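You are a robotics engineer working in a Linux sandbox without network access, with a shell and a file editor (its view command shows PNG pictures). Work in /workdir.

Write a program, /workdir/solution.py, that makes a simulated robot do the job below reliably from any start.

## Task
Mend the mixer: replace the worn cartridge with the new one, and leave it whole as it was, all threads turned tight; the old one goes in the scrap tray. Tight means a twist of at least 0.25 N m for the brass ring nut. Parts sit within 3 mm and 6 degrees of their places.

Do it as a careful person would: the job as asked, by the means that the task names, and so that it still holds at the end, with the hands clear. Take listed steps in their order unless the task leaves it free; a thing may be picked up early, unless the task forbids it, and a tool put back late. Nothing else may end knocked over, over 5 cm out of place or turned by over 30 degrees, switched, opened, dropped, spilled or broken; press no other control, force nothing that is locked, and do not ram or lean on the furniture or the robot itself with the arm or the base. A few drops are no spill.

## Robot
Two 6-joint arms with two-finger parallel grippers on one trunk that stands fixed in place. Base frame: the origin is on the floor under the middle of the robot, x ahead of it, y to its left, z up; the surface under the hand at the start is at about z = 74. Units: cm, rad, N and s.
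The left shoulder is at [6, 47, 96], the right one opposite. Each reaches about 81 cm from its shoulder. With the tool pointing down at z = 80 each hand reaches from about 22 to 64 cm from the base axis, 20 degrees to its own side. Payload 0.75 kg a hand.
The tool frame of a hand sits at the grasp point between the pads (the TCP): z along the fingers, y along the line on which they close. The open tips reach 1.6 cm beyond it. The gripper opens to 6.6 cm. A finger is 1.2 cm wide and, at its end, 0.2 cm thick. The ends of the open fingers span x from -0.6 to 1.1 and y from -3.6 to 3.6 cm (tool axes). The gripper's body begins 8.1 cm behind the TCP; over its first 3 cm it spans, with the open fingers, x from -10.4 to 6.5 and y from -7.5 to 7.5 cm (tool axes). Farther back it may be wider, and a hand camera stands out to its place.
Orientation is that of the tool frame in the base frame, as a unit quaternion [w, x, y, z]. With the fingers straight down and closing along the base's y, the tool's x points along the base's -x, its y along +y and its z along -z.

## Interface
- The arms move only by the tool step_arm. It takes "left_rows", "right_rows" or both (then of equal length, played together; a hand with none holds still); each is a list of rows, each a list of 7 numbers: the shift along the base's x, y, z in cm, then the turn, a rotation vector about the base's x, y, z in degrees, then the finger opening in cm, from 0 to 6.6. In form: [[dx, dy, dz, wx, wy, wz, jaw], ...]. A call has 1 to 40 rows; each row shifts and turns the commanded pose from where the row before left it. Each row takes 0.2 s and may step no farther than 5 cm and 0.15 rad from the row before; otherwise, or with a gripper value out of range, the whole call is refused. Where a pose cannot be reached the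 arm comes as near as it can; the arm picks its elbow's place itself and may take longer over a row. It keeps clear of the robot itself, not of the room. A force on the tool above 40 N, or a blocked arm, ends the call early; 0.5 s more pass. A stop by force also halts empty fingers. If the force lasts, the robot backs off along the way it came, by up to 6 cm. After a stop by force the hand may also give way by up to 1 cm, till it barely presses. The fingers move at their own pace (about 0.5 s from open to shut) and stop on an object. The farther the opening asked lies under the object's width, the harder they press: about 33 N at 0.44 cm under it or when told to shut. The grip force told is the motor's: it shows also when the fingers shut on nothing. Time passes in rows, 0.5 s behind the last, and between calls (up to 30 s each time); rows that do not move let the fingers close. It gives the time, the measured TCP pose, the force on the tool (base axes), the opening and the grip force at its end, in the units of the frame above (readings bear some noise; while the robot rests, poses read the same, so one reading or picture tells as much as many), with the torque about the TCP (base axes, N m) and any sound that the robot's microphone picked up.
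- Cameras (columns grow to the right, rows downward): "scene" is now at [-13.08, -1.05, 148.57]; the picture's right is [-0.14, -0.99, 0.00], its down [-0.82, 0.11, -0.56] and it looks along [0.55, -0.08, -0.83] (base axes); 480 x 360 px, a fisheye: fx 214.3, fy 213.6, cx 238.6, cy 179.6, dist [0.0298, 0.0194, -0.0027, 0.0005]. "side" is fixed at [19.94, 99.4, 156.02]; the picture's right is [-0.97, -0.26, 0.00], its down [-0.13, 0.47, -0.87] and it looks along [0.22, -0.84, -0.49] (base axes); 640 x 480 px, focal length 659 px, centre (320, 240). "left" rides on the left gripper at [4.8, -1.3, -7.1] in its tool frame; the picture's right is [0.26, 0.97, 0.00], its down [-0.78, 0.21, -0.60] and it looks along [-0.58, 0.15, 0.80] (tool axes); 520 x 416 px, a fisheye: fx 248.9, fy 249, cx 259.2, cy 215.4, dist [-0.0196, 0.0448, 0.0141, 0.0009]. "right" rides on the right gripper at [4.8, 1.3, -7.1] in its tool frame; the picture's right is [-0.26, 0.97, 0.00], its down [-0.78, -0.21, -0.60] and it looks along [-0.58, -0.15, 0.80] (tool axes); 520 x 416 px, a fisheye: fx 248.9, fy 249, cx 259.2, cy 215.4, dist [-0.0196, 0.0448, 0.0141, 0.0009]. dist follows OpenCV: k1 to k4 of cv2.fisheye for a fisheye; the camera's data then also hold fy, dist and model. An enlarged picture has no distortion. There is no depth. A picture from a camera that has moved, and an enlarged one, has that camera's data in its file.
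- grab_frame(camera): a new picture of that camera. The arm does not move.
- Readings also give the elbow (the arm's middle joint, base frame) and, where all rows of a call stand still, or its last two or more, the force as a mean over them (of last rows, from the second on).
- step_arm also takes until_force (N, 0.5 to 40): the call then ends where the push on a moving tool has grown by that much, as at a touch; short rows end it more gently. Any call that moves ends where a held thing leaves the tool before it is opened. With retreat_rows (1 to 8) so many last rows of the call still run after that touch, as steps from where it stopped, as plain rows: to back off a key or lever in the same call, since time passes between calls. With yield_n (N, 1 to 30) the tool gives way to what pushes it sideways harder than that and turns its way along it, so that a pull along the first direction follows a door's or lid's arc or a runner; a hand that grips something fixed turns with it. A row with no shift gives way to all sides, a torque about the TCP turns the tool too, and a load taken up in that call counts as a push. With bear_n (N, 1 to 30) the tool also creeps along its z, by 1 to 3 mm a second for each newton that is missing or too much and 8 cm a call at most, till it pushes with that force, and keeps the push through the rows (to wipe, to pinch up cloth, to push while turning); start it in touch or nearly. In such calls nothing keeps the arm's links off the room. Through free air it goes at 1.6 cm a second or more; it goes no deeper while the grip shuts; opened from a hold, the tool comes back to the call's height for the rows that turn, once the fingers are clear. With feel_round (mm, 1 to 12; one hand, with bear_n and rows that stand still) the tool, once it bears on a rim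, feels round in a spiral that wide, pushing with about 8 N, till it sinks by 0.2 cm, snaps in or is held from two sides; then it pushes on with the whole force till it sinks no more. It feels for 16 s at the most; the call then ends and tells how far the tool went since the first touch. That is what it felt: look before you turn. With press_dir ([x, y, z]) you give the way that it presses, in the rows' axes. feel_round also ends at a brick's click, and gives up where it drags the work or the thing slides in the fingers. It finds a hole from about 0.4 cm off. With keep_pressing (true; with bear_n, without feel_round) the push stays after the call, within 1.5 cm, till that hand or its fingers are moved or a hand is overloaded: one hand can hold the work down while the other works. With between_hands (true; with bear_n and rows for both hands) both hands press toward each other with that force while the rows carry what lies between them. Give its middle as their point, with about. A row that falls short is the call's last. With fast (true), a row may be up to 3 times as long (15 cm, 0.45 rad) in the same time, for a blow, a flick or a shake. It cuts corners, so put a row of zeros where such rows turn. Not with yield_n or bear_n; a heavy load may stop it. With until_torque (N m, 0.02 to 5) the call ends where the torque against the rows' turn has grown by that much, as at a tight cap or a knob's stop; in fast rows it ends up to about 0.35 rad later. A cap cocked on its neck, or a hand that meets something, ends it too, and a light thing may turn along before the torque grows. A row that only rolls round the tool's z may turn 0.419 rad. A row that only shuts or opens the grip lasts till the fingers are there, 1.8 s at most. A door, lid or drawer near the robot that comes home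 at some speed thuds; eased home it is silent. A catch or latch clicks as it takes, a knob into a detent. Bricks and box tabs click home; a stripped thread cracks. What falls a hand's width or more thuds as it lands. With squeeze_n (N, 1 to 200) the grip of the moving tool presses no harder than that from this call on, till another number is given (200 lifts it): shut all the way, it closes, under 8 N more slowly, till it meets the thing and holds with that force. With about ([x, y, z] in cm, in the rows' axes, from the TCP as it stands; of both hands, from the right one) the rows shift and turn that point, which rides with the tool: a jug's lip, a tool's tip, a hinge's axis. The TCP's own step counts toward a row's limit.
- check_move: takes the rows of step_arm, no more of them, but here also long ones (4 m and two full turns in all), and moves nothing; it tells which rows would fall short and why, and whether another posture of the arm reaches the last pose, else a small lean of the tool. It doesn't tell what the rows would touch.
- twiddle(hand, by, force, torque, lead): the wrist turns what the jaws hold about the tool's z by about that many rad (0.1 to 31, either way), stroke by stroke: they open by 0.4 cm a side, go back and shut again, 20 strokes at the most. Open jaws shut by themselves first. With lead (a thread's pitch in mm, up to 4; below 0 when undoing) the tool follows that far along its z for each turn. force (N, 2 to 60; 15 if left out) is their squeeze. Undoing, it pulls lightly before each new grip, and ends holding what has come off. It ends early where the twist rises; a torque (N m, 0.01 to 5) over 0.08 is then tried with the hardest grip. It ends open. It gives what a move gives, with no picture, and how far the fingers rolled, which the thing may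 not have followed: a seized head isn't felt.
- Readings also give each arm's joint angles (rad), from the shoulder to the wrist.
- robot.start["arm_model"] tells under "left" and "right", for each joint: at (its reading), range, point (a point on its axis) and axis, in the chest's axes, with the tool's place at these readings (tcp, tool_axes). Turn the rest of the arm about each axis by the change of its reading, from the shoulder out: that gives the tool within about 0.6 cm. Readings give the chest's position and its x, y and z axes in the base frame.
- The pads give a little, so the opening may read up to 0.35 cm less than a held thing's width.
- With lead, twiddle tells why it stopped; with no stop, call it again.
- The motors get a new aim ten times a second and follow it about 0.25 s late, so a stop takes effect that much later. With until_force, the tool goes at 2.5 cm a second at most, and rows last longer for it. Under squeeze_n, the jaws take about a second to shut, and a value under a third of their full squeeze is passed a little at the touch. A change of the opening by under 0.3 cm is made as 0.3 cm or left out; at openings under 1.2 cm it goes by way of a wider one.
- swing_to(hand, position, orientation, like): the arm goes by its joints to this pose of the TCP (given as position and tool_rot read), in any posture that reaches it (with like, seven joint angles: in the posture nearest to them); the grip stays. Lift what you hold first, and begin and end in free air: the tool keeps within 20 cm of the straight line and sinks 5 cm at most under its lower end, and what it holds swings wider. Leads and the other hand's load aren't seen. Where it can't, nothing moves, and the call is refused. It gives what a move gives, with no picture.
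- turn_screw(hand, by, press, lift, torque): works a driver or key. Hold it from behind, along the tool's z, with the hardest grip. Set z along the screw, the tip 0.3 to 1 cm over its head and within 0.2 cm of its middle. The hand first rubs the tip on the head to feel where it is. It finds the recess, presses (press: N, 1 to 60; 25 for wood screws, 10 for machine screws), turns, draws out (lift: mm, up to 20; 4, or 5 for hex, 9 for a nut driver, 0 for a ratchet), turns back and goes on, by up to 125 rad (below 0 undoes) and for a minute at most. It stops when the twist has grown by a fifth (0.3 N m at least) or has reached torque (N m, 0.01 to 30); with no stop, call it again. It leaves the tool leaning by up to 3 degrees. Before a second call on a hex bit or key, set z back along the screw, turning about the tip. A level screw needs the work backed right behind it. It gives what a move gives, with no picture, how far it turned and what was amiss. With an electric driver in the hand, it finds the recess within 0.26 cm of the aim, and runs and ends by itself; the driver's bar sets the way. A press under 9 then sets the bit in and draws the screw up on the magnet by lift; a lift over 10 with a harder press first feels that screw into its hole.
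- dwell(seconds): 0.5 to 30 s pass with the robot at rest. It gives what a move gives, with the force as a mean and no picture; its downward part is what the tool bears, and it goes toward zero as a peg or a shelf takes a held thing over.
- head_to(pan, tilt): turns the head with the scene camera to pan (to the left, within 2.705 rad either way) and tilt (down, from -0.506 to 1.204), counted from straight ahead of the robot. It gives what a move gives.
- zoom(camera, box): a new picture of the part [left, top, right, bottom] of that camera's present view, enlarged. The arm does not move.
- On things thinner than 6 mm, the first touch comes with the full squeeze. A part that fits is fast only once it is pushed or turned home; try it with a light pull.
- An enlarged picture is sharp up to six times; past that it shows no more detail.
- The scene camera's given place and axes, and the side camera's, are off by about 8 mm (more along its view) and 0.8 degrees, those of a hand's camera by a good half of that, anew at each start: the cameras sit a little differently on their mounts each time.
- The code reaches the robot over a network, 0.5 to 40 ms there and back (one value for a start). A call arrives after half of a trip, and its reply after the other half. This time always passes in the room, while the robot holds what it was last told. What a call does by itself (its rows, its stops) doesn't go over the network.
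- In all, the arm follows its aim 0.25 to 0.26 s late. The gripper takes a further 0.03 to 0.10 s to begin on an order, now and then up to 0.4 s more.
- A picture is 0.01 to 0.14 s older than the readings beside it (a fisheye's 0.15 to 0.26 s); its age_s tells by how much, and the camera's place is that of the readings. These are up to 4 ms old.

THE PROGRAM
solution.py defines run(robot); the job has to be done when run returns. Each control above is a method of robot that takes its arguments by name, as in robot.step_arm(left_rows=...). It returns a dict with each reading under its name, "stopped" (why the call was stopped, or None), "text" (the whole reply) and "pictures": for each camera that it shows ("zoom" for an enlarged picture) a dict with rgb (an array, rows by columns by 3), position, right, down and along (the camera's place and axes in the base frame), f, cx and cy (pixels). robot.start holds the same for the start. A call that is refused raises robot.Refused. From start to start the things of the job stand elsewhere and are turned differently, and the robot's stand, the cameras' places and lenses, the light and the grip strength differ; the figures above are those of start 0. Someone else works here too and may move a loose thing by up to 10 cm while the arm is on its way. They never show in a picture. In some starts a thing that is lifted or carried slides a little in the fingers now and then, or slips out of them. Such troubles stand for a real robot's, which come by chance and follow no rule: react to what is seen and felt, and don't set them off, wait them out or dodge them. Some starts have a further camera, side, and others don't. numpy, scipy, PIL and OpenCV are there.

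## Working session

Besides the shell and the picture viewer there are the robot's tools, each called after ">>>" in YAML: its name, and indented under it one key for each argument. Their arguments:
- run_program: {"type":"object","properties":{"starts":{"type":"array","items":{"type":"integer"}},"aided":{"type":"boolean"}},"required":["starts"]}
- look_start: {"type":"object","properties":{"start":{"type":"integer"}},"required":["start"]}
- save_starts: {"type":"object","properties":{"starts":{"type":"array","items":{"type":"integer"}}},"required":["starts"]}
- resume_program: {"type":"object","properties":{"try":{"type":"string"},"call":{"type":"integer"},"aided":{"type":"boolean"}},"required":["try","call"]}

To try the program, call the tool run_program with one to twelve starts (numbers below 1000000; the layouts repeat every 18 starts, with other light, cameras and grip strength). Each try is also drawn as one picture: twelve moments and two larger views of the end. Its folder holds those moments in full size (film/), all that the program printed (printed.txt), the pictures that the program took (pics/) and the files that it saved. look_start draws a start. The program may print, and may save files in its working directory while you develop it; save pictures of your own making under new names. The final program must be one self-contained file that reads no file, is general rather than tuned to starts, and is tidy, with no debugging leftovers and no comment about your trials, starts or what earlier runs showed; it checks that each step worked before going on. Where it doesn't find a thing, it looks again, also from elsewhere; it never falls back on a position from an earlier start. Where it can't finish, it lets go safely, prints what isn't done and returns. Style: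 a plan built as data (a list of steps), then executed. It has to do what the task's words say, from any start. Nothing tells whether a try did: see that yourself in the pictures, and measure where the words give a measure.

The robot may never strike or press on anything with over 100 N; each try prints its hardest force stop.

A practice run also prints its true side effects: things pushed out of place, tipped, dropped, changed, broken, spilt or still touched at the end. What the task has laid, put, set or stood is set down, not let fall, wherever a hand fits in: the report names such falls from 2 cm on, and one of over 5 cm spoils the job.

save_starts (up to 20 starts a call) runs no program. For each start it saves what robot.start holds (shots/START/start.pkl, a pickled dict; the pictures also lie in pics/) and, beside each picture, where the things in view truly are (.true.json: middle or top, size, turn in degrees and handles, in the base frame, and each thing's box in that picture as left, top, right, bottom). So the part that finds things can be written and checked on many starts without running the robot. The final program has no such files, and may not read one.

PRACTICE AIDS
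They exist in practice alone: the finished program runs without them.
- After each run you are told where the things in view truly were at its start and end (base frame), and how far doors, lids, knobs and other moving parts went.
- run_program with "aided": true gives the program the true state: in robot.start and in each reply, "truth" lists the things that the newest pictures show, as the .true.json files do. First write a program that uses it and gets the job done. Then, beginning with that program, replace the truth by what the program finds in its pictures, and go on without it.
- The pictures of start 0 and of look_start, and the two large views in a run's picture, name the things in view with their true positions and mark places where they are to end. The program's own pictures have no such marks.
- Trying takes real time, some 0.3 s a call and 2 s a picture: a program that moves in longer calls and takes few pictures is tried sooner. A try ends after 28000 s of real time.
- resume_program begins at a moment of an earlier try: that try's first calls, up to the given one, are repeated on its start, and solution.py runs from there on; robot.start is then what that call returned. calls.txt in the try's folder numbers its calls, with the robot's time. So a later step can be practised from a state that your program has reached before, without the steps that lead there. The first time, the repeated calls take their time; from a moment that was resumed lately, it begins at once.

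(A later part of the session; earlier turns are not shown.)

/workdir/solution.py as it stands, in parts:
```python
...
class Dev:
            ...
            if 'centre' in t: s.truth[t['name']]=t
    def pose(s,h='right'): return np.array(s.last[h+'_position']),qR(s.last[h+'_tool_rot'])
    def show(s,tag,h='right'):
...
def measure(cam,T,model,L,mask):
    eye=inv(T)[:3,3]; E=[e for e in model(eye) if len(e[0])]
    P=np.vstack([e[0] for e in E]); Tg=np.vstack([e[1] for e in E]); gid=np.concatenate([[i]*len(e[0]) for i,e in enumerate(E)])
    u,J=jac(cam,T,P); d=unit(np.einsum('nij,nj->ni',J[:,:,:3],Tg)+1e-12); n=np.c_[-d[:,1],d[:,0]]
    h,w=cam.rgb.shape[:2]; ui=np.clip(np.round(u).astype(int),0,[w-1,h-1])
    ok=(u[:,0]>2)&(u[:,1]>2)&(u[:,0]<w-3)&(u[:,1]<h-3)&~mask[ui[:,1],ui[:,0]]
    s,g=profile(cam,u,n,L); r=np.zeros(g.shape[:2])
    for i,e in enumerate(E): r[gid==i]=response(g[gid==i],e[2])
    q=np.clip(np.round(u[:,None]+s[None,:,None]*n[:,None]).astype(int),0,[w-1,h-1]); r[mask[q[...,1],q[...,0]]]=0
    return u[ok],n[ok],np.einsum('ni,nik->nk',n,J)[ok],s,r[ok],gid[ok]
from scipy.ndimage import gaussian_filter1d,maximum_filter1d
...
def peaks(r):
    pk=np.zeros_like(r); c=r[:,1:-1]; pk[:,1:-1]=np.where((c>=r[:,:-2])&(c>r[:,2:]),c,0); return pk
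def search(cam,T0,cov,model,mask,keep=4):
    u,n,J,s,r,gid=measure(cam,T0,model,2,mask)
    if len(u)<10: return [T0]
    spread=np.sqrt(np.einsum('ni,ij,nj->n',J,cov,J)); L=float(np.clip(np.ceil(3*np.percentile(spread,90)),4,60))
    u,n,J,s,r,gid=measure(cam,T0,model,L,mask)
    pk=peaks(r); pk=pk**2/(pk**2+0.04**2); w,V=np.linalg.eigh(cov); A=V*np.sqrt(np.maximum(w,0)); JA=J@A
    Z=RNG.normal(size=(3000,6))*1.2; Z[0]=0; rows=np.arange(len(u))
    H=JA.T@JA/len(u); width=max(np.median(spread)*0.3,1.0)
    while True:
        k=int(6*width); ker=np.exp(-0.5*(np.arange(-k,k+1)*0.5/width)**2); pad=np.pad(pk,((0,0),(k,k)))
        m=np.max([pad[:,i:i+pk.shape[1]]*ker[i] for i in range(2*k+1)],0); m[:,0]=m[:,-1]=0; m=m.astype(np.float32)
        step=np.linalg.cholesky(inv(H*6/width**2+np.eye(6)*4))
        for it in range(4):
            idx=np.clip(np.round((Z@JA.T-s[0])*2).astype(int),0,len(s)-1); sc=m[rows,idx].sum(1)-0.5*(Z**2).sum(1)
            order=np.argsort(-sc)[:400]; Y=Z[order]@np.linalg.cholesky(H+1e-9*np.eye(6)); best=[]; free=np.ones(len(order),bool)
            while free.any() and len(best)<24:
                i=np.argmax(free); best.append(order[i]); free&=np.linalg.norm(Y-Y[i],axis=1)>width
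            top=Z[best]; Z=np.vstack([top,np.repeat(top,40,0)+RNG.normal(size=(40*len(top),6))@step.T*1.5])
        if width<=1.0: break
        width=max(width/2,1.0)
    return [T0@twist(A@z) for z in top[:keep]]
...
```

View /tmp/m.png

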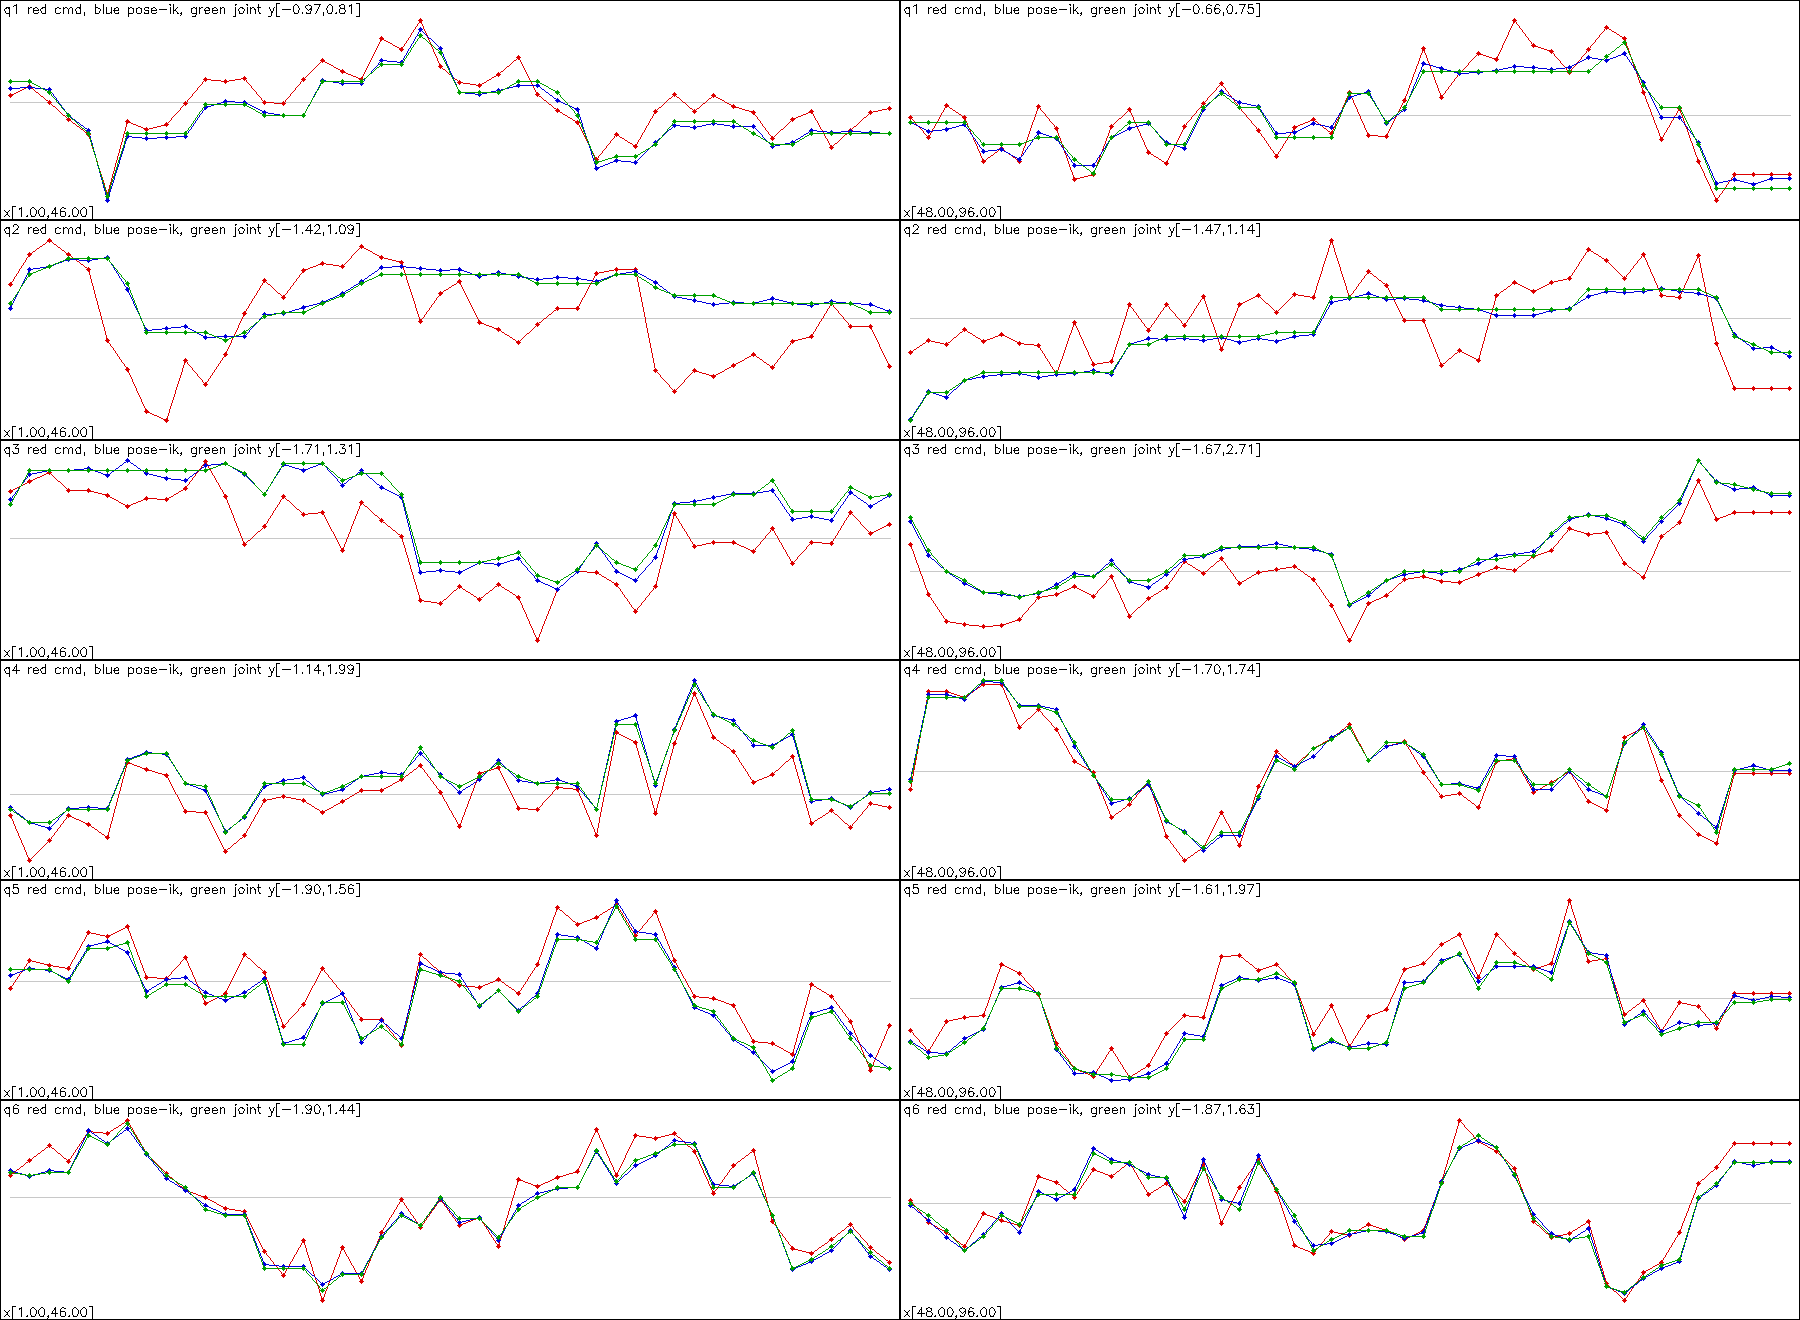

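```bash
cd /workdir
mkdir -p src; cat > src/a_math.py <<'EOF'
import cv2
import numpy as np
from scipy.spatial.transform import Rotation

inv, norm = np.linalg.inv, np.linalg.norm
UP = np.array([0.0, 0.0, 1.0])
RNG = np.random.default_rng(0)


class Trouble(Exception):
    """A step did not work."""


# ---------------------------------------------------------------- geometry

def unit(v):
    return v / (norm(v, axis=-1, keepdims=True) + 1e-12)


def frame(rot=np.eye(3), at=(0, 0, 0)):
    pose = np.eye(4)
    pose[:3, :3], pose[:3, 3] = rot, at
    return pose


def turn(vector):
    return Rotation.from_rotvec(vector).as_matrix()


def turn_of(rot):
    return Rotation.from_matrix(rot).as_rotvec()


def twist(step):
    return frame(turn(step[3:]), step[:3])


def untwist(pose):
    return np.r_[pose[:3, 3], turn_of(pose[:3, :3])]


def shift(x=0.0, y=0.0, z=0.0):
    return frame(at=(x, y, z))


def spin(degrees):
    return frame(turn(UP * np.radians(degrees)))


def apply(pose, points):
    return np.asarray(points, float) @ pose[:3, :3].T + pose[:3, 3]


def adjoint(pose):
    rot, both = pose[:3, :3], np.zeros((6, 6))
    both[:3, :3] = both[3:, 3:] = rot
    both[:3, 3:] = np.cross(pose[:3, 3], rot.T).T
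    return both


def spread(cm, degrees):
    """Covariance of a pose from its deviations along and about three axes."""
    return np.diag(np.r_[np.ones(3) * cm, np.radians(np.ones(3) * degrees)] ** 2)


def carry(cov, pose):
    return adjoint(pose) @ cov @ adjoint(pose).T


def squared_up(axes):
    u, _, v = np.linalg.svd(np.array(axes, float).T)
    return u @ v


def heading(pose):
    return np.degrees(np.arctan2(pose[1, 0], pose[0, 0]))


def lean(pose):
    return np.degrees(np.arccos(np.clip(pose[2, 2], -1, 1)))


def wrap(degrees, period=360):
    return (degrees + period / 2) % period - period / 2


def upright(at, yaw=0.0):
    return shift(*at) @ spin(yaw)


DOWN = frame(np.diag([-1.0, 1.0, -1.0]))     # the tool pointing down, its camera looking along x
EOF
cat > src/b_vision.py <<'EOF'


# ---------------------------------------------------------------- pictures

class View:
    """A picture with its lens; points are in the camera's own axes."""

    def __init__(self, picture):
        self.rgb = picture["rgb"]
        self.size = np.array(self.rgb.shape[1::-1])
        self.focal = np.array([picture["f"], picture.get("fy", picture["f"])], float)
        self.centre = np.array([picture["cx"], picture["cy"]]) - 0.5
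        self.dist = picture["dist"] if picture.get("model") == "fisheye" else None
        self.told = frame(squared_up([picture[k] for k in ("right", "down", "along")]), picture["position"])
        self.pose = self.told
        self.log = cv2.GaussianBlur(np.log(self.rgb.astype(np.float32) + 25), (0, 0), 0.6)
        self.hidden = np.zeros(self.rgb.shape[:2], bool)
        if self.dist is not None:
            black = cv2.erode((self.rgb.max(2) < 8).astype(np.uint8), np.ones((5, 5)))
            rows, cols = np.indices(black.shape)
            black[np.hypot(cols - self.centre[0], rows - self.centre[1]) < 0.45 * self.size[0]] = 0
            self.hidden = cv2.dilate(black, np.ones((15, 15))) > 0

    def bend(self, angle):
        return angle * np.polyval(np.r_[self.dist[::-1], 1], angle * angle)

    def pixels(self, points):
        if self.dist is None:
            return self.centre + self.focal * points[..., :2] / np.maximum(points[..., 2:], 1e-2)
        off = norm(points[..., :2], axis=-1, keepdims=True) + 1e-9
        angle = np.minimum(np.arctan2(off, points[..., 2:]), 1.6)
        return self.centre + self.focal * points[..., :2] / off * self.bend(angle)

    def rays(self, pixels):
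        flat = (np.asarray(pixels, float) - self.centre) / self.focal
        if self.dist is None:
            return unit(np.concatenate([flat, np.ones_like(flat[..., :1])], -1))
        off, angles = norm(flat, axis=-1, keepdims=True) + 1e-9, np.linspace(0, 1.6, 800)
        angle = np.interp(off, np.maximum.accumulate(self.bend(angles)), angles)
        return np.concatenate([flat / off * np.sin(angle), np.cos(angle)], -1)

    def project(self, points):
        return self.pixels(apply(inv(self.pose), points))

    def on_plane(self, pixels, z):
        rays, eye = self.rays(pixels) @ self.pose[:3, :3].T, self.pose[:3, 3]
        return eye + rays * (z - eye[2]) / np.minimum(rays[..., 2:], -1e-3)

    def shows(self, pixels):
        inside = ((pixels > 2) & (pixels < self.size - 3)).all(-1)
        at = np.clip(np.round(pixels), 0, self.size - 1).astype(int)
        return inside & ~self.hidden[at[..., 1], at[..., 0]]

    def sample(self, image, pixels):
        pixels = pixels.astype(np.float32)
        return cv2.remap(image, pixels[..., 0], pixels[..., 1], cv2.INTER_LINEAR, borderMode=cv2.BORDER_REPLICATE)

    def hide(self, points, margin):
        """Leave out the convex outline of these points (camera's axes) from now on."""
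        hull = cv2.convexHull(np.clip(self.pixels(points), -3000, 3000).round().astype(np.int32))
        mask = cv2.fillConvexPoly(np.zeros(self.hidden.shape, np.uint8), hull, 1)
        self.hidden = self.hidden | (cv2.polylines(mask, [hull], True, 1, 2 * margin) > 0)


# ---------------------------------------------------------------- fitting outlines
# A shape is a function of the eye's place. It gives its visible edges as (points, directions, kind).
# Each edge runs counter-clockwise round its inside as the eye sees it; kind tells what the inside is.

def line(a, b, count):
    a, b = np.array(a, float), np.array(b, float)
    return a + (b - a) * (np.arange(count)[:, None] + 0.5) / count, np.tile(unit(b - a), (count, 1))


def arc(radius, z, middle, half, count):
    angle = middle + half * (2 * (np.arange(count) + 0.5) / count - 1)
    cos, sin = np.cos(angle), np.sin(angle)
    return np.c_[radius * cos, radius * sin, np.full(count, z)], np.c_[-sin, cos, 0 * cos]


def flanks(a, b, radius, eye, count):
    """The two outlines of a round bar from a to b."""
    a, b = np.array(a, float), np.array(b, float)
    along = unit(b - a)
    toward = eye - a - along * ((eye - a) @ along)
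    cos = min(radius / norm(toward), 1.0)
    mid, side = radius * cos * unit(toward), radius * np.sqrt(1 - cos ** 2) * np.cross(along, unit(toward))
    return [line(a + mid + side, b + mid + side, count), line(b + mid - side, a + mid - side, count)]


def behind_bar(points, eye, a, b, radius):
    a, b = np.array(a, float), np.array(b, float)
    along, start, way = unit(b - a), points - a, eye - points
    z, dz = start @ along, way @ along + 1e-9
    start, way = start - np.outer(z, along), way - np.outer(dz, along)
    aa, bb = (way * way).sum(1) + 1e-12, (start * way).sum(1)
    disc = bb * bb - aa * ((start * start).sum(1) - radius ** 2)
    root, ends = np.sqrt(np.maximum(disc, 0)), np.sort([-z / dz, (norm(b - a) - z) / dz], axis=0)
    first = np.maximum(np.maximum((-bb - root) / aa, ends[0]), 0)
    return (disc > 0) & (np.minimum(np.minimum((root - bb) / aa, ends[1]), 1) > first)


def unhidden(edges, eye, bars):
    left = []
    for points, directions, kind in edges:
        free = np.ones(len(points), bool)
        for bar in bars:
            free &= ~behind_bar(points, eye, *bar)
        left.append((points[free], directions[free], kind))
    return left


KINDS = {"dark": (0.33, 0.33, 0.33), "light": (-0.33, -0.33, -0.33), "blue": (0.6, 0.0, -0.6),
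         "red": (-0.8, 0.8, 0.0), "brass": (-0.4, -0.5, 0.9), "grey": (0.9, 0.0, -0.9)}


def edge_strength(slopes, kind):
    if kind == "any":
        return norm(slopes, axis=-1) / 1.73
    return np.maximum(slopes @ np.array(KINDS[kind], np.float32), 0)


def pixel_rates(view, pose, points):
    """Pixels of points, and how they move with a twist of the pose."""
    pixels, rates = view.pixels(apply(pose, points)), np.empty((len(points), 2, 6))
    for k, axis in enumerate(np.eye(3) * 1e-4):
        rates[:, :, k] = view.pixels(apply(pose, points + axis)) - pixels
        rates[:, :, k + 3] = view.pixels(apply(pose, points + np.cross(axis, points))) - pixels
    return pixels, rates * 1e4


class Probe:
    """The edge strengths across a shape's outline, up to some pixels to each side."""

    def __init__(self, view, pose, shape, reach):
        edges = [edge for edge in shape(inv(pose)[:3, 3]) if len(edge[0])]
        points, directions = (np.vstack([edge[k] for edge in edges] + [np.zeros((1, 3))]) for k in (0, 1))
        kinds = np.array([kind for some, _, kind in edges for _ in some] + [""])
        pixels, rates = pixel_rates(view, pose, points)
        along = unit(np.einsum("nij,nj->ni", rates[:, :, :3], directions))
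        across = np.c_[-along[:, 1], along[:, 0]]
        steps = np.arange(-reach - 1, reach + 1.01, 0.5)
        spots = pixels[:, None] + steps[:, None] * across[:, None]
        colours = sum(view.sample(view.log, spots + k * along[:, None]) for k in range(-2, 3)) / 5
        slopes = colours[:, 2:] - colours[:, :-2]
        strength = np.zeros(slopes.shape[:2])
        for kind in set(kinds) - {""}:
            strength[kinds == kind] = edge_strength(slopes[kinds == kind], kind)
        strength *= view.shows(spots[:, 1:-1])
        seen = view.shows(pixels) & (kinds != "")
        self.pixels, self.across, self.steps = pixels[seen], across[seen], steps[1:-1]
        self.rates, self.strength = np.einsum("ni,nik->nk", across, rates)[seen], strength[seen]
        self.peaks, mid = np.zeros_like(self.strength), self.strength[:, 1:-1]
        self.peaks[:, 1:-1] = mid * (mid >= self.strength[:, :-2]) * (mid > self.strength[:, 2:])
        self.count = int(seen.sum())


def clearness(strength, level=0.04):
    return strength ** 2 / (strength ** 2 + level ** 2)


def likely_poses(view, guess, cov, shape):
    """A few poses near the guess at which many edges of the picture lie on the outline."""
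    probe = Probe(view, guess, shape, 1)
    if probe.count < 8:
        return [guess]
    play = np.sqrt(np.einsum("ni,ij,nj->n", probe.rates, cov, probe.rates))
    probe = Probe(view, guess, shape, np.clip(np.ceil(3 * np.percentile(play, 90)), 4, 70))
    values, vectors = np.linalg.eigh(cov)
    scale = vectors * np.sqrt(np.maximum(values, 0))
    rates, clear, rows = probe.rates @ scale, clearness(probe.peaks), np.arange(probe.count)
    metric = rates.T @ rates / probe.count + 1e-9 * np.eye(6)
    trials, width = np.vstack([np.zeros(6), 1.2 * RNG.normal(size=(2500, 6))]), max(0.3 * np.median(play), 1.0)
    while True:
        half = int(6 * width)
        padded, merit = np.pad(clear, ((0, 0), (half, half))), np.zeros_like(clear)
        for k in range(2 * half + 1):
            merit = np.maximum(merit, padded[:, k:k + clear.shape[1]] * np.exp(-(k - half) ** 2 / (8 * width ** 2)))
        merit[:, [0, -1]] = 0
        stride = 1.5 * np.linalg.cholesky(inv(6 * metric / width ** 2 + 4 * np.eye(6)))
        for _ in range(4):
            at = np.clip(np.round((trials @ rates.T - probe.steps[0]) * 2).astype(int), 0, clear.shape[1] - 1)
            ranked = trials[np.argsort(0.5 * (trials ** 2).sum(1) - merit[rows, at].sum(1))[:400]]
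            apart, free, best = ranked @ np.linalg.cholesky(metric), np.ones(len(ranked), bool), []
            while free.any() and len(best) < 20:
                best.append(np.argmax(free))
                free &= norm(apart - apart[best[-1]], axis=1) > width
            best = ranked[best]
            trials = np.vstack([best, np.repeat(best, 40, 0) + RNG.normal(size=(40 * len(best), 6)) @ stride.T])
        if width <= 1.0:
            return [guess @ twist(scale @ trial) for trial in best[:4]]
        width = max(width / 2, 1.0)


class Fit:
    """A shape's pose in the camera's axes, drawn to the nearest edges of the picture."""

    def __init__(self, view, pose, guess, cov, shape):
        self.pose, self.info, self.score, self.share, self.count = pose, np.zeros((6, 6)), 0.0, 0.0, 0
        prior = inv(cov)
        for reach in (3, 2, 2, 1.5):
            probe = Probe(view, self.pose, shape, 3)
            if probe.count < 6:
                return
            merit = clearness(probe.peaks, 0.06) * np.exp(-(probe.steps / reach) ** 2)
            rows, at = np.arange(probe.count), np.clip(merit.argmax(1), 1, len(probe.steps) - 2)
            a, b, c = (probe.strength[rows, at + k] for k in (-1, 0, 1))
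            offsets = probe.steps[at] + np.clip(0.25 * (a - c) / np.minimum(a - 2 * b + c, -1e-9), -0.3, 0.3)
            clear = (merit.max(1) > 0.02) * clearness(b)
            strayed, step = untwist(inv(guess) @ self.pose), np.zeros(6)
            for _ in range(5):
                misses = offsets - probe.rates @ step
                weighted = probe.rates.T * clear / (1 + (misses / (0.3 * reach)) ** 2) ** 2 / 0.8 ** 2
                step = np.linalg.solve(weighted @ probe.rates + prior, weighted @ offsets - prior @ strayed)
            self.pose = self.pose @ twist(step)
        self.info, self.count = weighted @ probe.rates, probe.count
        self.pixels, self.matches = probe.pixels, clear * np.exp(-0.5 * (misses / 0.6) ** 2)
        strayed = untwist(inv(guess) @ self.pose)
        self.score, self.share = self.matches.sum() - 0.5 * strayed @ prior @ strayed, self.matches.mean()


def fit(view, guess, cov, shape):
    fits = [Fit(view, pose, guess, cov, shape) for pose in likely_poses(view, guess, cov, shape)]
    return max(fits, key=lambda one: one.score)


def pinned(view, guess, cov, points, pixels, slack):
    """The guess and its covariance, given that these points show at these pixels."""
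    pose = guess
    for _ in range(5):
        seen, rates = pixel_rates(view, pose, points)
        rates = rates.reshape(-1, 6) / slack
        narrowed = inv(inv(cov) + rates.T @ rates)
        pull = rates.T @ (pixels - seen).ravel() / slack - inv(cov) @ untwist(inv(guess) @ pose)
        pose = pose @ twist(narrowed @ pull)
    return pose, narrowed
EOF
cat > src/c_shapes.py <<'EOF'


# ---------------------------------------------------------------- the things (cm)

TABLE = 74.0
BLOCK = (4.975, 7.475, 4.5)
SPOUT = ((0, 0, 6.385), (18.5, 0, 13.01))
DOTS = np.array([[0, -0.7, 18.03], [0, 0.7, 18.03]])


def finger_shape(gap):
    edges = []
    for side in (1, -1):
        near, far = np.array([0.861, side * gap / 2, 1.6]), np.array([-0.101, side * gap / 2, 1.6])
        outer = near + [0, side * 0.234, 0]
        out, back = np.array([0.208, side * 0.413, -1]), np.array([-0.356, side * 0.098, -1])
        for points, directions in (line(outer + 0.15 * out, outer + 2.2 * out, 14),
                                   line(far + 5 * back, far + 0.2 * back, 20),
                                   line(0.85 * far + 0.15 * near, 0.15 * far + 0.85 * near, 6)):
            edges.append((points, -side * directions, "dark"))
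    return lambda eye: edges


def finger_hulls(gap):
    wedge = np.array([[0.86, 0, 1.6], [-0.1, 0, 1.6], [0.86, 0.24, 1.6], [-0.1, 0.24, 1.6], [-3.2, 0.85, -7],
                      [1.9, 0.5, -3.4], [1.9, 2.3, -3.4], [1.9, 2.4, -7]])
    knuckle = np.array([[x, y, z] for x, z in ((1.6, -2.5), (2.6, -3.2), (3.1, -4.3), (2.8, -6.3), (0, -6.3))
                        for y in (0.5, 2.5)])
    for side in (1, -1):
        for part in (wedge, knuckle):
            part = (part + [0, gap / 2, 0]) * [1, side, 1]
            yield np.vstack([part * k + part[:, None] * (1 - k) for k in (0, 0.25, 0.5)]).reshape(-1, 3)


def mixer_shape(stage):
    def shape(eye):
        toward, (bx, by, top) = np.arctan2(eye[1], eye[0]), BLOCK
        corners, edges = [(bx, -by, top), (bx, by, top), (-bx, by, top), (-bx, -by, top)], []
        for k, count in enumerate((26, 18, 26, 18)):
            points, directions = line(corners[k], corners[(k + 1) % 4], count)
            edges.append((points, directions, "dark" if (eye - points[0]) @ np.cross(directions[0], UP) < 0 else "any"))
        edges.append((*arc(2.89, top + 0.06, toward, 1.6, 20), "light"))
        high = 14.1 if stage in ("lever", "dome") else 11.1
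        edges += [(*flank, "any") for flank in flanks((0, 0, 5.5), (0, 0, high), 2.6, eye, 10)]
        bars = [((0, 0, top), (0, 0, high + 0.1), 2.55)]
        if stage == "lever":
            edges.append((*arc(2.09, 17.87, toward + np.pi, 1.64, 24), "dark"))
            edges += [(*flank, "any") for flank in flanks((0, 0, 15.8), (0, 0, 17.7), 2.1, eye, 4)]
            bars += [((0, 0, 15), (0, 0, 17.8), 2.03), ((2, 0, 17.3), (8.7, 0, 18.8), 0.9)]
        a, b = np.array(SPOUT)
        spout = [(*flank, "any") for flank in flanks(a + 0.19 * (b - a), a + 0.84 * (b - a), 1.1, eye, 24)]
        return unhidden(edges, eye, bars + [(*SPOUT, 1.25)]) + unhidden(spout, eye, bars)
    return shape


def blobs(mask, least):
    count, _, stats, middles = cv2.connectedComponentsWithStats(mask.astype(np.uint8))
    return [(middles[k], stats[k, cv2.CC_STAT_AREA]) for k in range(1, count) if stats[k, cv2.CC_STAT_AREA] >= least]


def dot_pairs(view):
    """Pixels of a red and a blue dot side by side on black, the likeliest first."""
    colours = cv2.GaussianBlur(view.rgb.astype(np.float32), (0, 0), 0.7) + 8
    red, green, blue = colours.transpose(2, 0, 1)
    pairs = []
    for a, area_a in blobs(red > 1.7 * np.maximum(green, blue), 3):
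        for b, area_b in blobs(blue > 1.55 * red, 3):
            step, size = b - a, np.sqrt(area_a + area_b)
            if 0.9 * size < norm(step) < 5 * size and 0.2 < area_a / area_b < 5:
                across = np.array([-step[1], step[0]])
                spots = np.array([[(a + b) / 2 + i * step + j * across for i in (-0.5, 0, 0.5) for j in (-0.45, 0.45)]])
                ground = view.sample(colours, spots)[0]
                blackness = ground.mean() + 3 * abs(ground[:, 0] - ground[:, 2]).mean() + 3 * ground.mean(1).std()
                pairs.append((blackness, np.array([a, b])))
    return [pair for blackness, pair in sorted(pairs, key=lambda one: one[0]) if blackness < 170]
EOF
cat > src/d_arm.py <<'EOF'


# ---------------------------------------------------------------- the arms

JOINTS = [0, 1, 3, 4, 5, 6]
PLAY = np.radians([0.3, 1.4, 0.7, 0.45, 0.45, 0.35])      # each joint's dead band from friction
OPEN = 6.6


class Arm:
    """One arm, moved by the true pose of its tool.

    The joints' zero errors, the base's error and the camera's seat are learnt from pictures (a Kalman filter).
    """

    def __init__(self, robot, name):
        start, self.robot, self.name = robot.start, robot, name
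        model, chest = start["arm_model"][name], np.array(start["chest position"])
        chest = frame(squared_up(start["chest axes"]), chest)
        self.zero, self.limits = np.array(model["at"])[JOINTS], np.array(model["range"])[JOINTS]
        self.points = apply(chest, np.array(model["point"])[JOINTS])
        self.axes = unit(np.array(model["axis"])[JOINTS]) @ chest[:3, :3].T
        self.tool = chest @ frame(squared_up(model["tool_axes"]), model["tcp"])
        self.note(start)
        self.seat = inv(self.read) @ View(start["pictures"][name]).told
        self.aim, self.slack, self.jaw = self.read, PLAY / 2, OPEN
        self.anchor, self.errors, self.learnt_at = np.eye(4), np.zeros(18), self.joints
        self.cov = np.diag(np.r_[np.radians([2.5, 2, 2.5, 5, 3.5, 4]) ** 2,
                                 np.diag(spread((1.2, 1.2, 0.5), (0.2, 0.2, 2.0))), np.diag(spread(0.55, 0.35))])

    # -- kinematics

    def forward(self, joints):
        pose, points, axes = np.eye(4), [], []
        for angle, point, axis in zip(joints - self.zero, self.points, self.axes):
            points.append(apply(pose, point))
            axes.append(pose[:3, :3] @ axis)
            rot = turn(axis * angle)
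            pose = pose @ frame(rot, point - rot @ point)
        pose, axes = pose @ self.tool, np.array(axes)
        return pose, np.r_[np.cross(axes, pose[:3, 3] - np.array(points)).T, axes.T]

    def inverse(self, goal, joints):
        """Joint angles for a pose, near the given ones; None if there are none."""
        for _ in range(60):
            pose, rates = self.forward(joints)
            miss = np.r_[goal[:3, 3] - pose[:3, 3], turn_of(goal[:3, :3] @ pose[:3, :3].T)]
            if abs(miss).max() < 1e-5:
                return joints
            step = np.linalg.lstsq(rates, miss, rcond=1e-7)[0]
            joints = joints + step * min(1.0, 0.35 / abs(step).max())
            joints[2] = max(joints[2], 0.05)
        return None

    def base(self, errors):
        return self.anchor @ twist(errors[6:12]) @ inv(self.anchor)

    def true_pose(self, joints, errors=None):
        errors = self.errors if errors is None else errors
        return self.base(errors) @ self.forward(joints + errors[:6])[0]

    def joints_for(self, pose, near=None):
        joints = self.inverse(inv(self.base(self.errors)) @ pose, (self.joints if near is None else near) + self.errors[:6])
        return None if joints is None else joints - self.errors[:6]

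    def eye(self, errors=None):
        """The camera's pose in the tool's axes."""
        return self.seat @ twist((self.errors if errors is None else errors)[12:])

    @property
    def pose(self):
        return self.true_pose(self.joints)

    def note(self, reply):
        self.reply = reply
        w, x, y, z = reply[self.name + "_tool_rot"]
        self.read = frame(Rotation.from_quat([x, y, z, w]).as_matrix(), reply[self.name + "_position"])
        self.joints = self.joints_at(self.read, np.array(reply[self.name + "_joint angles"])[JOINTS])
        self.gap, self.grip_force = reply[self.name + "_finger_gap"], reply[self.name + "_gripper_force"]
        self.force = np.array(reply[self.name + "_ft_force"])
        self.torque = np.array(reply[self.name + "_wrist_torque"])

    def joints_at(self, read, rough):
        joints = self.inverse(read, rough)
        return rough if joints is None or abs(joints - rough).max() > 0.03 else joints

    # -- learning from pictures

    def rates(self, pose_of):
        """How a pose that depends on the errors moves with them, as a twist in its own axes."""
        back = inv(pose_of(self.errors))
        return np.array([untwist(back @ pose_of(self.errors + step)) for step in 1e-5 * np.eye(18)]).T * 1e5

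    def learn(self, pose_of, found):
        """Take in a fit of something whose pose in the camera's axes is pose_of(errors)."""
        noise = inv(found.info + inv(spread(30.0, 200.0))) + spread(0.015, 0.06)
        before = self.errors
        for _ in range(3):
            rates = self.rates(pose_of)
            gain = self.cov @ rates.T @ inv(rates @ self.cov @ rates.T + noise)
            miss = untwist(inv(pose_of(self.errors)) @ found.pose) + rates @ (self.errors - before)
            self.errors = before + gain @ miss
        kept = np.eye(18) - gain @ rates
        self.cov = kept @ self.cov @ kept.T + gain @ noise @ gain.T

    def look(self, box=None):
        """A picture from the hand, with the fingers left out."""
        if box is None:
            view = View(self.robot.grab_frame(camera=self.name)["pictures"][self.name])
        else:
            view = View(self.robot.zoom(camera=self.name, box=box)["pictures"]["zoom"])
        view.joints, view.gap = self.joints_at(view.told @ inv(self.seat), self.joints), self.gap
        moved = abs(view.joints - self.learnt_at)[:5].sum()
        self.cov[:6, :6] += np.diag(np.radians([0.1, 0.2, 0.25, 0.3, 0.3, 0.3]) ** 2) * (0.03 + min(moved, 1.0))
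        self.learnt_at = view.joints
        view.bare = view.hidden
        self.place(view)
        return view

    def place(self, view):
        view.pose, view.hidden = self.true_pose(view.joints) @ self.eye(), view.bare
        for hull in finger_hulls(view.gap):
            view.hide(apply(inv(self.eye()), hull), 3)

    def learn_seat(self, view):
        def pose_of(errors):
            return inv(self.eye(errors))
        rates, view.hidden = self.rates(pose_of), view.bare
        found = fit(view, pose_of(self.errors), rates @ self.cov @ rates.T + spread(0.02, 0.05), finger_shape(view.gap))
        if found.share > 0.55:
            self.learn(pose_of, found)
        self.place(view)
        return found.share > 0.55

    def learn_place(self, view, mixer, shape, dots=None):
        def pose_of(errors):
            return inv(self.true_pose(view.joints, errors) @ self.eye(errors)) @ mixer
        rates = self.rates(pose_of)
        guess, cov = pose_of(self.errors), 2 * rates @ self.cov @ rates.T + spread(0.04, 0.15)
        if dots is not None:
            guess, cov = pinned(view, guess, cov, DOTS, dots, 1.0)
        found = fit(view, guess, cov, shape)
        good = found.score > 25 and found.share > 0.35
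        if good:
            self.learn(pose_of, found)
            view.pose = self.true_pose(view.joints) @ self.eye()
        return good

    # -- moving

    def play(self, rows, **options):
        """One step_arm call; the aim and the slack in the joints are kept track of."""
        before, aim = self.joints, self.aim
        rows = [[float(v) for v in row] for row in rows]
        reply = self.robot.step_arm(**{self.name + "_rows": rows}, **options)
        self.note(reply)
        self.jaw = rows[-1][6]
        if reply["stopped"] or "bear_n" in options or "yield_n" in options:
            self.aim, self.slack = self.read, PLAY / 2
            return reply
        for row in rows:
            self.aim = frame(turn(np.radians(row[3:6])) @ self.aim[:3, :3], self.aim[:3, 3] + row[:3])
        old, new = self.inverse(aim, before), self.inverse(self.aim, self.joints)
        if old is not None and new is not None:
            self.slack = np.clip(self.slack + new - old - (self.joints - before), 0, PLAY)
        return reply

    def rows_to(self, aims, pace, jaw=None):
        rows, last = [], self.aim
        for aim in aims:
            step, swing = aim[:3, 3] - last[:3, 3], np.degrees(turn_of(aim[:3, :3] @ last[:3, :3].T))
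            count = int(max(norm(step) / pace, norm(swing) / 8.4)) + 1
            rows += [[*step / count, *swing / count, self.jaw if jaw is None else jaw]] * count
            last = aim
        return rows

    def aim_for(self, joints, way):
        """The aim that brings the joints to these angles, coming the given way."""
        lag = self.inverse(self.aim, self.joints)
        lag = np.zeros(6) if lag is None else lag - self.joints
        wanted = np.where(way > 0, PLAY, 0)
        return self.forward(joints + lag + (wanted - self.slack) * np.clip(abs(way) / 0.0015 - 0.4, 0, 0.9))[0]

    def go(self, *poses, pace=2.5, jaw=None, **options):
        """Move through true poses, along straight lines."""
        joints, last, path = self.joints, self.pose, [self.joints]
        for pose in poses:
            step, swing = pose[:3, 3] - last[:3, 3], turn_of(pose[:3, :3] @ last[:3, :3].T)
            count = int(max(norm(step) / (0.9 * max(pace, 2.5)), norm(swing) / 0.13)) + 1
            for part in np.arange(1, count + 1) / count:
                joints = self.joints_for(frame(turn(swing * part) @ last[:3, :3], last[:3, 3] + step * part), joints)
                if joints is None:
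                    raise Trouble("a pose is out of the %s arm's reach" % self.name)
                path.append(joints)
            last = pose
        rows = self.rows_to([self.aim_for(b, b - a) for a, b in zip(path, path[1:])], pace, jaw)
        for first in range(0, len(rows), 40):
            reply = self.play(rows[first:first + 40], **options)
            if reply["stopped"]:
                break
        return reply

    def settle(self, pose, within=0.06, tries=5):
        """Bring the tool finely to a true pose in free air."""
        for _ in range(tries):
            miss = untwist(inv(pose) @ self.pose)
            if norm(miss[:2]) < within and abs(miss[2]) < 3 * within and np.degrees(norm(miss[3:])) < 8 * within:
                break
            self.go(pose)

    def grip(self, jaw, **options):
        return self.play([[0] * 6 + [jaw]] * 2, **options)
EOF
cat > dev/aid.py <<'EOF'


import pickle, sys
from PIL import Image
np.set_printoptions(precision=2, suppress=True, linewidth=200)
LOG = open('log.txt', 'w')
def log(*a): print(*a, file=LOG, flush=True)
class Spy:
    def __init__(s, robot):
        s.r = robot; s.start = robot.start; s.Refused = robot.Refused; s.truth = {}; s.n = 0; s.take(robot.start); s.last = robot.start
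    def take(s, r):
        for t in r.get('truth') or []:
            if 'centre' in t: s.truth[t['name']] = t
    def __getattr__(s, name):
        f = getattr(s.r, name)
        def call(**kw):
            r = f(**kw); s.n += 1; s.take(r)
            if 'clock' in r and name != 'head_to':
                s.last = r
                h = kw.get('hand') or ('left' if 'left_rows' in kw else 'right')
                std = ('clock', 'left_', 'right_', 'chest', 'head pan', 'left joints', 'right joints')
                ex = ' | '.join(l for l in r['text'].split('\n') if not l.startswith(std))
                o = {k: v for k, v in kw.items() if not k.endswith('rows') and k != 'hand'}
                rows = np.array(kw.get(h + '_rows', [[0] * 7]))
                log(f"  #{s.n} {name[:4]} {h[0]} n{len(rows)} d{rows[:,:3].sum(0)} w{rows[:,3:6].sum(0).round(1)} {o or ''} t={r['clock']} p={r[h+'_position']} F={r[h+'_ft_force']} Tz={r[h+'_wrist_torque'][2]} gap={r[h+'_finger_gap']} gf={r[h+'_gripper_force']} {r['stopped'] or ''} {ex}")
            return r
        return call
    def tr(s, *names):
        for n, t in s.truth.items():
            if any(a in n for a in names): log('      TRUE', n, t['centre'], t['size'], 'yaw', t['yaw'], 'tilt', t['tilt'], t['foot_top_z'])
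def draw(view, *fits, scale=1):
    im = view.rgb.copy(); im[view.hidden] = im[view.hidden] * 0.8 + np.array([0, 0, 40])
    im = cv2.resize(im, None, fx=scale, fy=scale, interpolation=cv2.INTER_CUBIC)
    for f in fits:
        if f.count:
            for u, g in zip(f.pixels, f.matches): cv2.circle(im, tuple(int(a) for a in np.round(((u + .5) * scale - .5) * 16)), 14, (int(255 * (1 - g)), int(255 * g), 0), -1, cv2.LINE_AA, 4)
    return im
_fit = fit
FITS = []
def fit(view, guess, cov, shape):
    f = _fit(view, guess, cov, shape); FITS.append(f); view.fits = getattr(view, 'fits', []) + [f]; return f
def keep(view, name, **extra):
    Image.fromarray(draw(view, *getattr(view, 'fits', []))).save(name + '.png')
    d = {k: v for k, v in view.__dict__.items() if k not in ('log', 'fits')}; d.update(extra)
    pickle.dump(d, open(name + '.pkl', 'wb'))
def pstr(T):
    return f"{T[:3,3]} z{np.degrees(T[:2,2]).round(1)} yaw {heading(T):.1f}"
def side(robot, name, pt, half):
    p = robot.start['pictures'].get('side') or robot.grab_frame(camera='side')['pictures']['side']
    v = View(p); u = v.project(np.array(pt, float)); k = half * p['f'] / norm(np.array(pt) - p['position'])
    v = View(robot.zoom(camera='side', box=[int(u[0] - k * 4 / 3), int(u[1] - k), int(u[0] + k * 4 / 3), int(u[1] + k)])['pictures']['zoom']); keep(v, name)
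EOF
cat > build.sh <<'EOF'
#!/bin/bash
cd /workdir; cat src/*.py "$@" > solution.py; python3 -m py_compile solution.py
EOF
chmod +x build.sh
cat > dev/e4.py <<'EOF'
def run(robot):
    robot = Spy(robot); m = robot.truth['dome cover']['centre']; M = upright((m[0], m[1], 74), -35)
    A = Arm(robot, 'right'); A.anchor = M; k = [0]
    def see(stage, dots=False, learn=True):
        v = A.look()
        if dots: A.learn_seat(v)
        p0 = A.pose
        ok = A.learn_place(v, M, mixer_shape(stage), dot_pairs(v)[0] if dots else None) if learn else None
        log('SEE', k[0], stage, ok, f'{FITS[-1].score:.0f} {FITS[-1].share:.2f}', 'tool', pstr(inv(M) @ A.pose @ DOWN), 'corr', (A.pose - p0)[:3, 3], np.degrees(turn_of(A.pose[:3, :3] @ p0[:3, :3].T)))
        keep(v, f'v{k[0]:02d}', M=M, stage=stage, eye=A.eye()); k[0] += 1
    at = lambda z, yaw=0, back=0: M @ spin(yaw) @ shift(-back, 0, z) @ DOWN
    A.go(at(27, 30, 3)); see('lever', True)
    A.go(at(23, 70)); see('lever', True)
    A.go(at(22, 0)); A.settle(at(22, 0)); see('lever')
    log(np.degrees(A.errors[:6]), A.errors[6:9], A.eye()[:3, 3])
    A.go(at(17.4), pace=1); A.settle(at(17.4)); see('lever'); side(robot, 's0', apply(M, (0, 0, 16)), 8)
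    A.grip(0); see('lever'); robot.tr('lever')
    for i in range(8):
        A.play([[0, 0, .25, 0, 0, 0, 0]] * 2); robot.grab_frame(camera='side') if i % 2 else 0; robot.tr('lever')
    see('dome'); side(robot, 's1', apply(M, (0, 0, 18)), 8)
    A.go(A.pose @ shift(z=-2)); see('dome'); side(robot, 's2', apply(M, (0, 0, 18)), 8); robot.tr('lever')
    A.go(at(23, 0, 8)); see('dome'); side(robot, 's3', apply(M, (0, 0, 16)), 5)
EOF
./build.sh dev/aid.py dev/e4.py
```

```text
(no output)
```

>>> run_program:
  starts: [4]
  aided: true

```text
start 4: the program ran to its end; ended at 32 s after 39 calls; force stops 0; side effects: mixer lever is still touched; picture: runs/008_start4/film.png
truly, at the start (base frame, cm): new cartridge middle [33.8, 0.0, 77.4], turned -139.0 degrees; dome cover middle [42.0, -12.0, 87.2], turned -125.0 degrees; mixer lever middle [44.6, -13.8, 91.4], turned -125.0 degrees; scrap tray top [48.1, 7.8, 74.4], turned -122.0 degrees; scrap tray middle [48.1, 7.8, 75.2], turned -122.0 degrees
truly, at the end (base frame, cm): new cartridge middle [33.8, 0.0, 77.4], turned -139.0 degrees; brass ring nut middle [42.0, -12.0, 87.2], turned -125.0 degrees; dome cover middle [42.0, -12.0, 87.2], turned -125.0 degrees; mixer lever middle [38.3, -8.7, 97.6], turned -125.0 degrees; worn cartridge middle [42.0, -12.0, 87.6], turned -125.0 degrees; scrap tray top [48.1, 7.8, 74.4], turned -122.0 degrees; scrap tray middle [48.1, 7.8, 75.2], turned -122.0 degrees
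```

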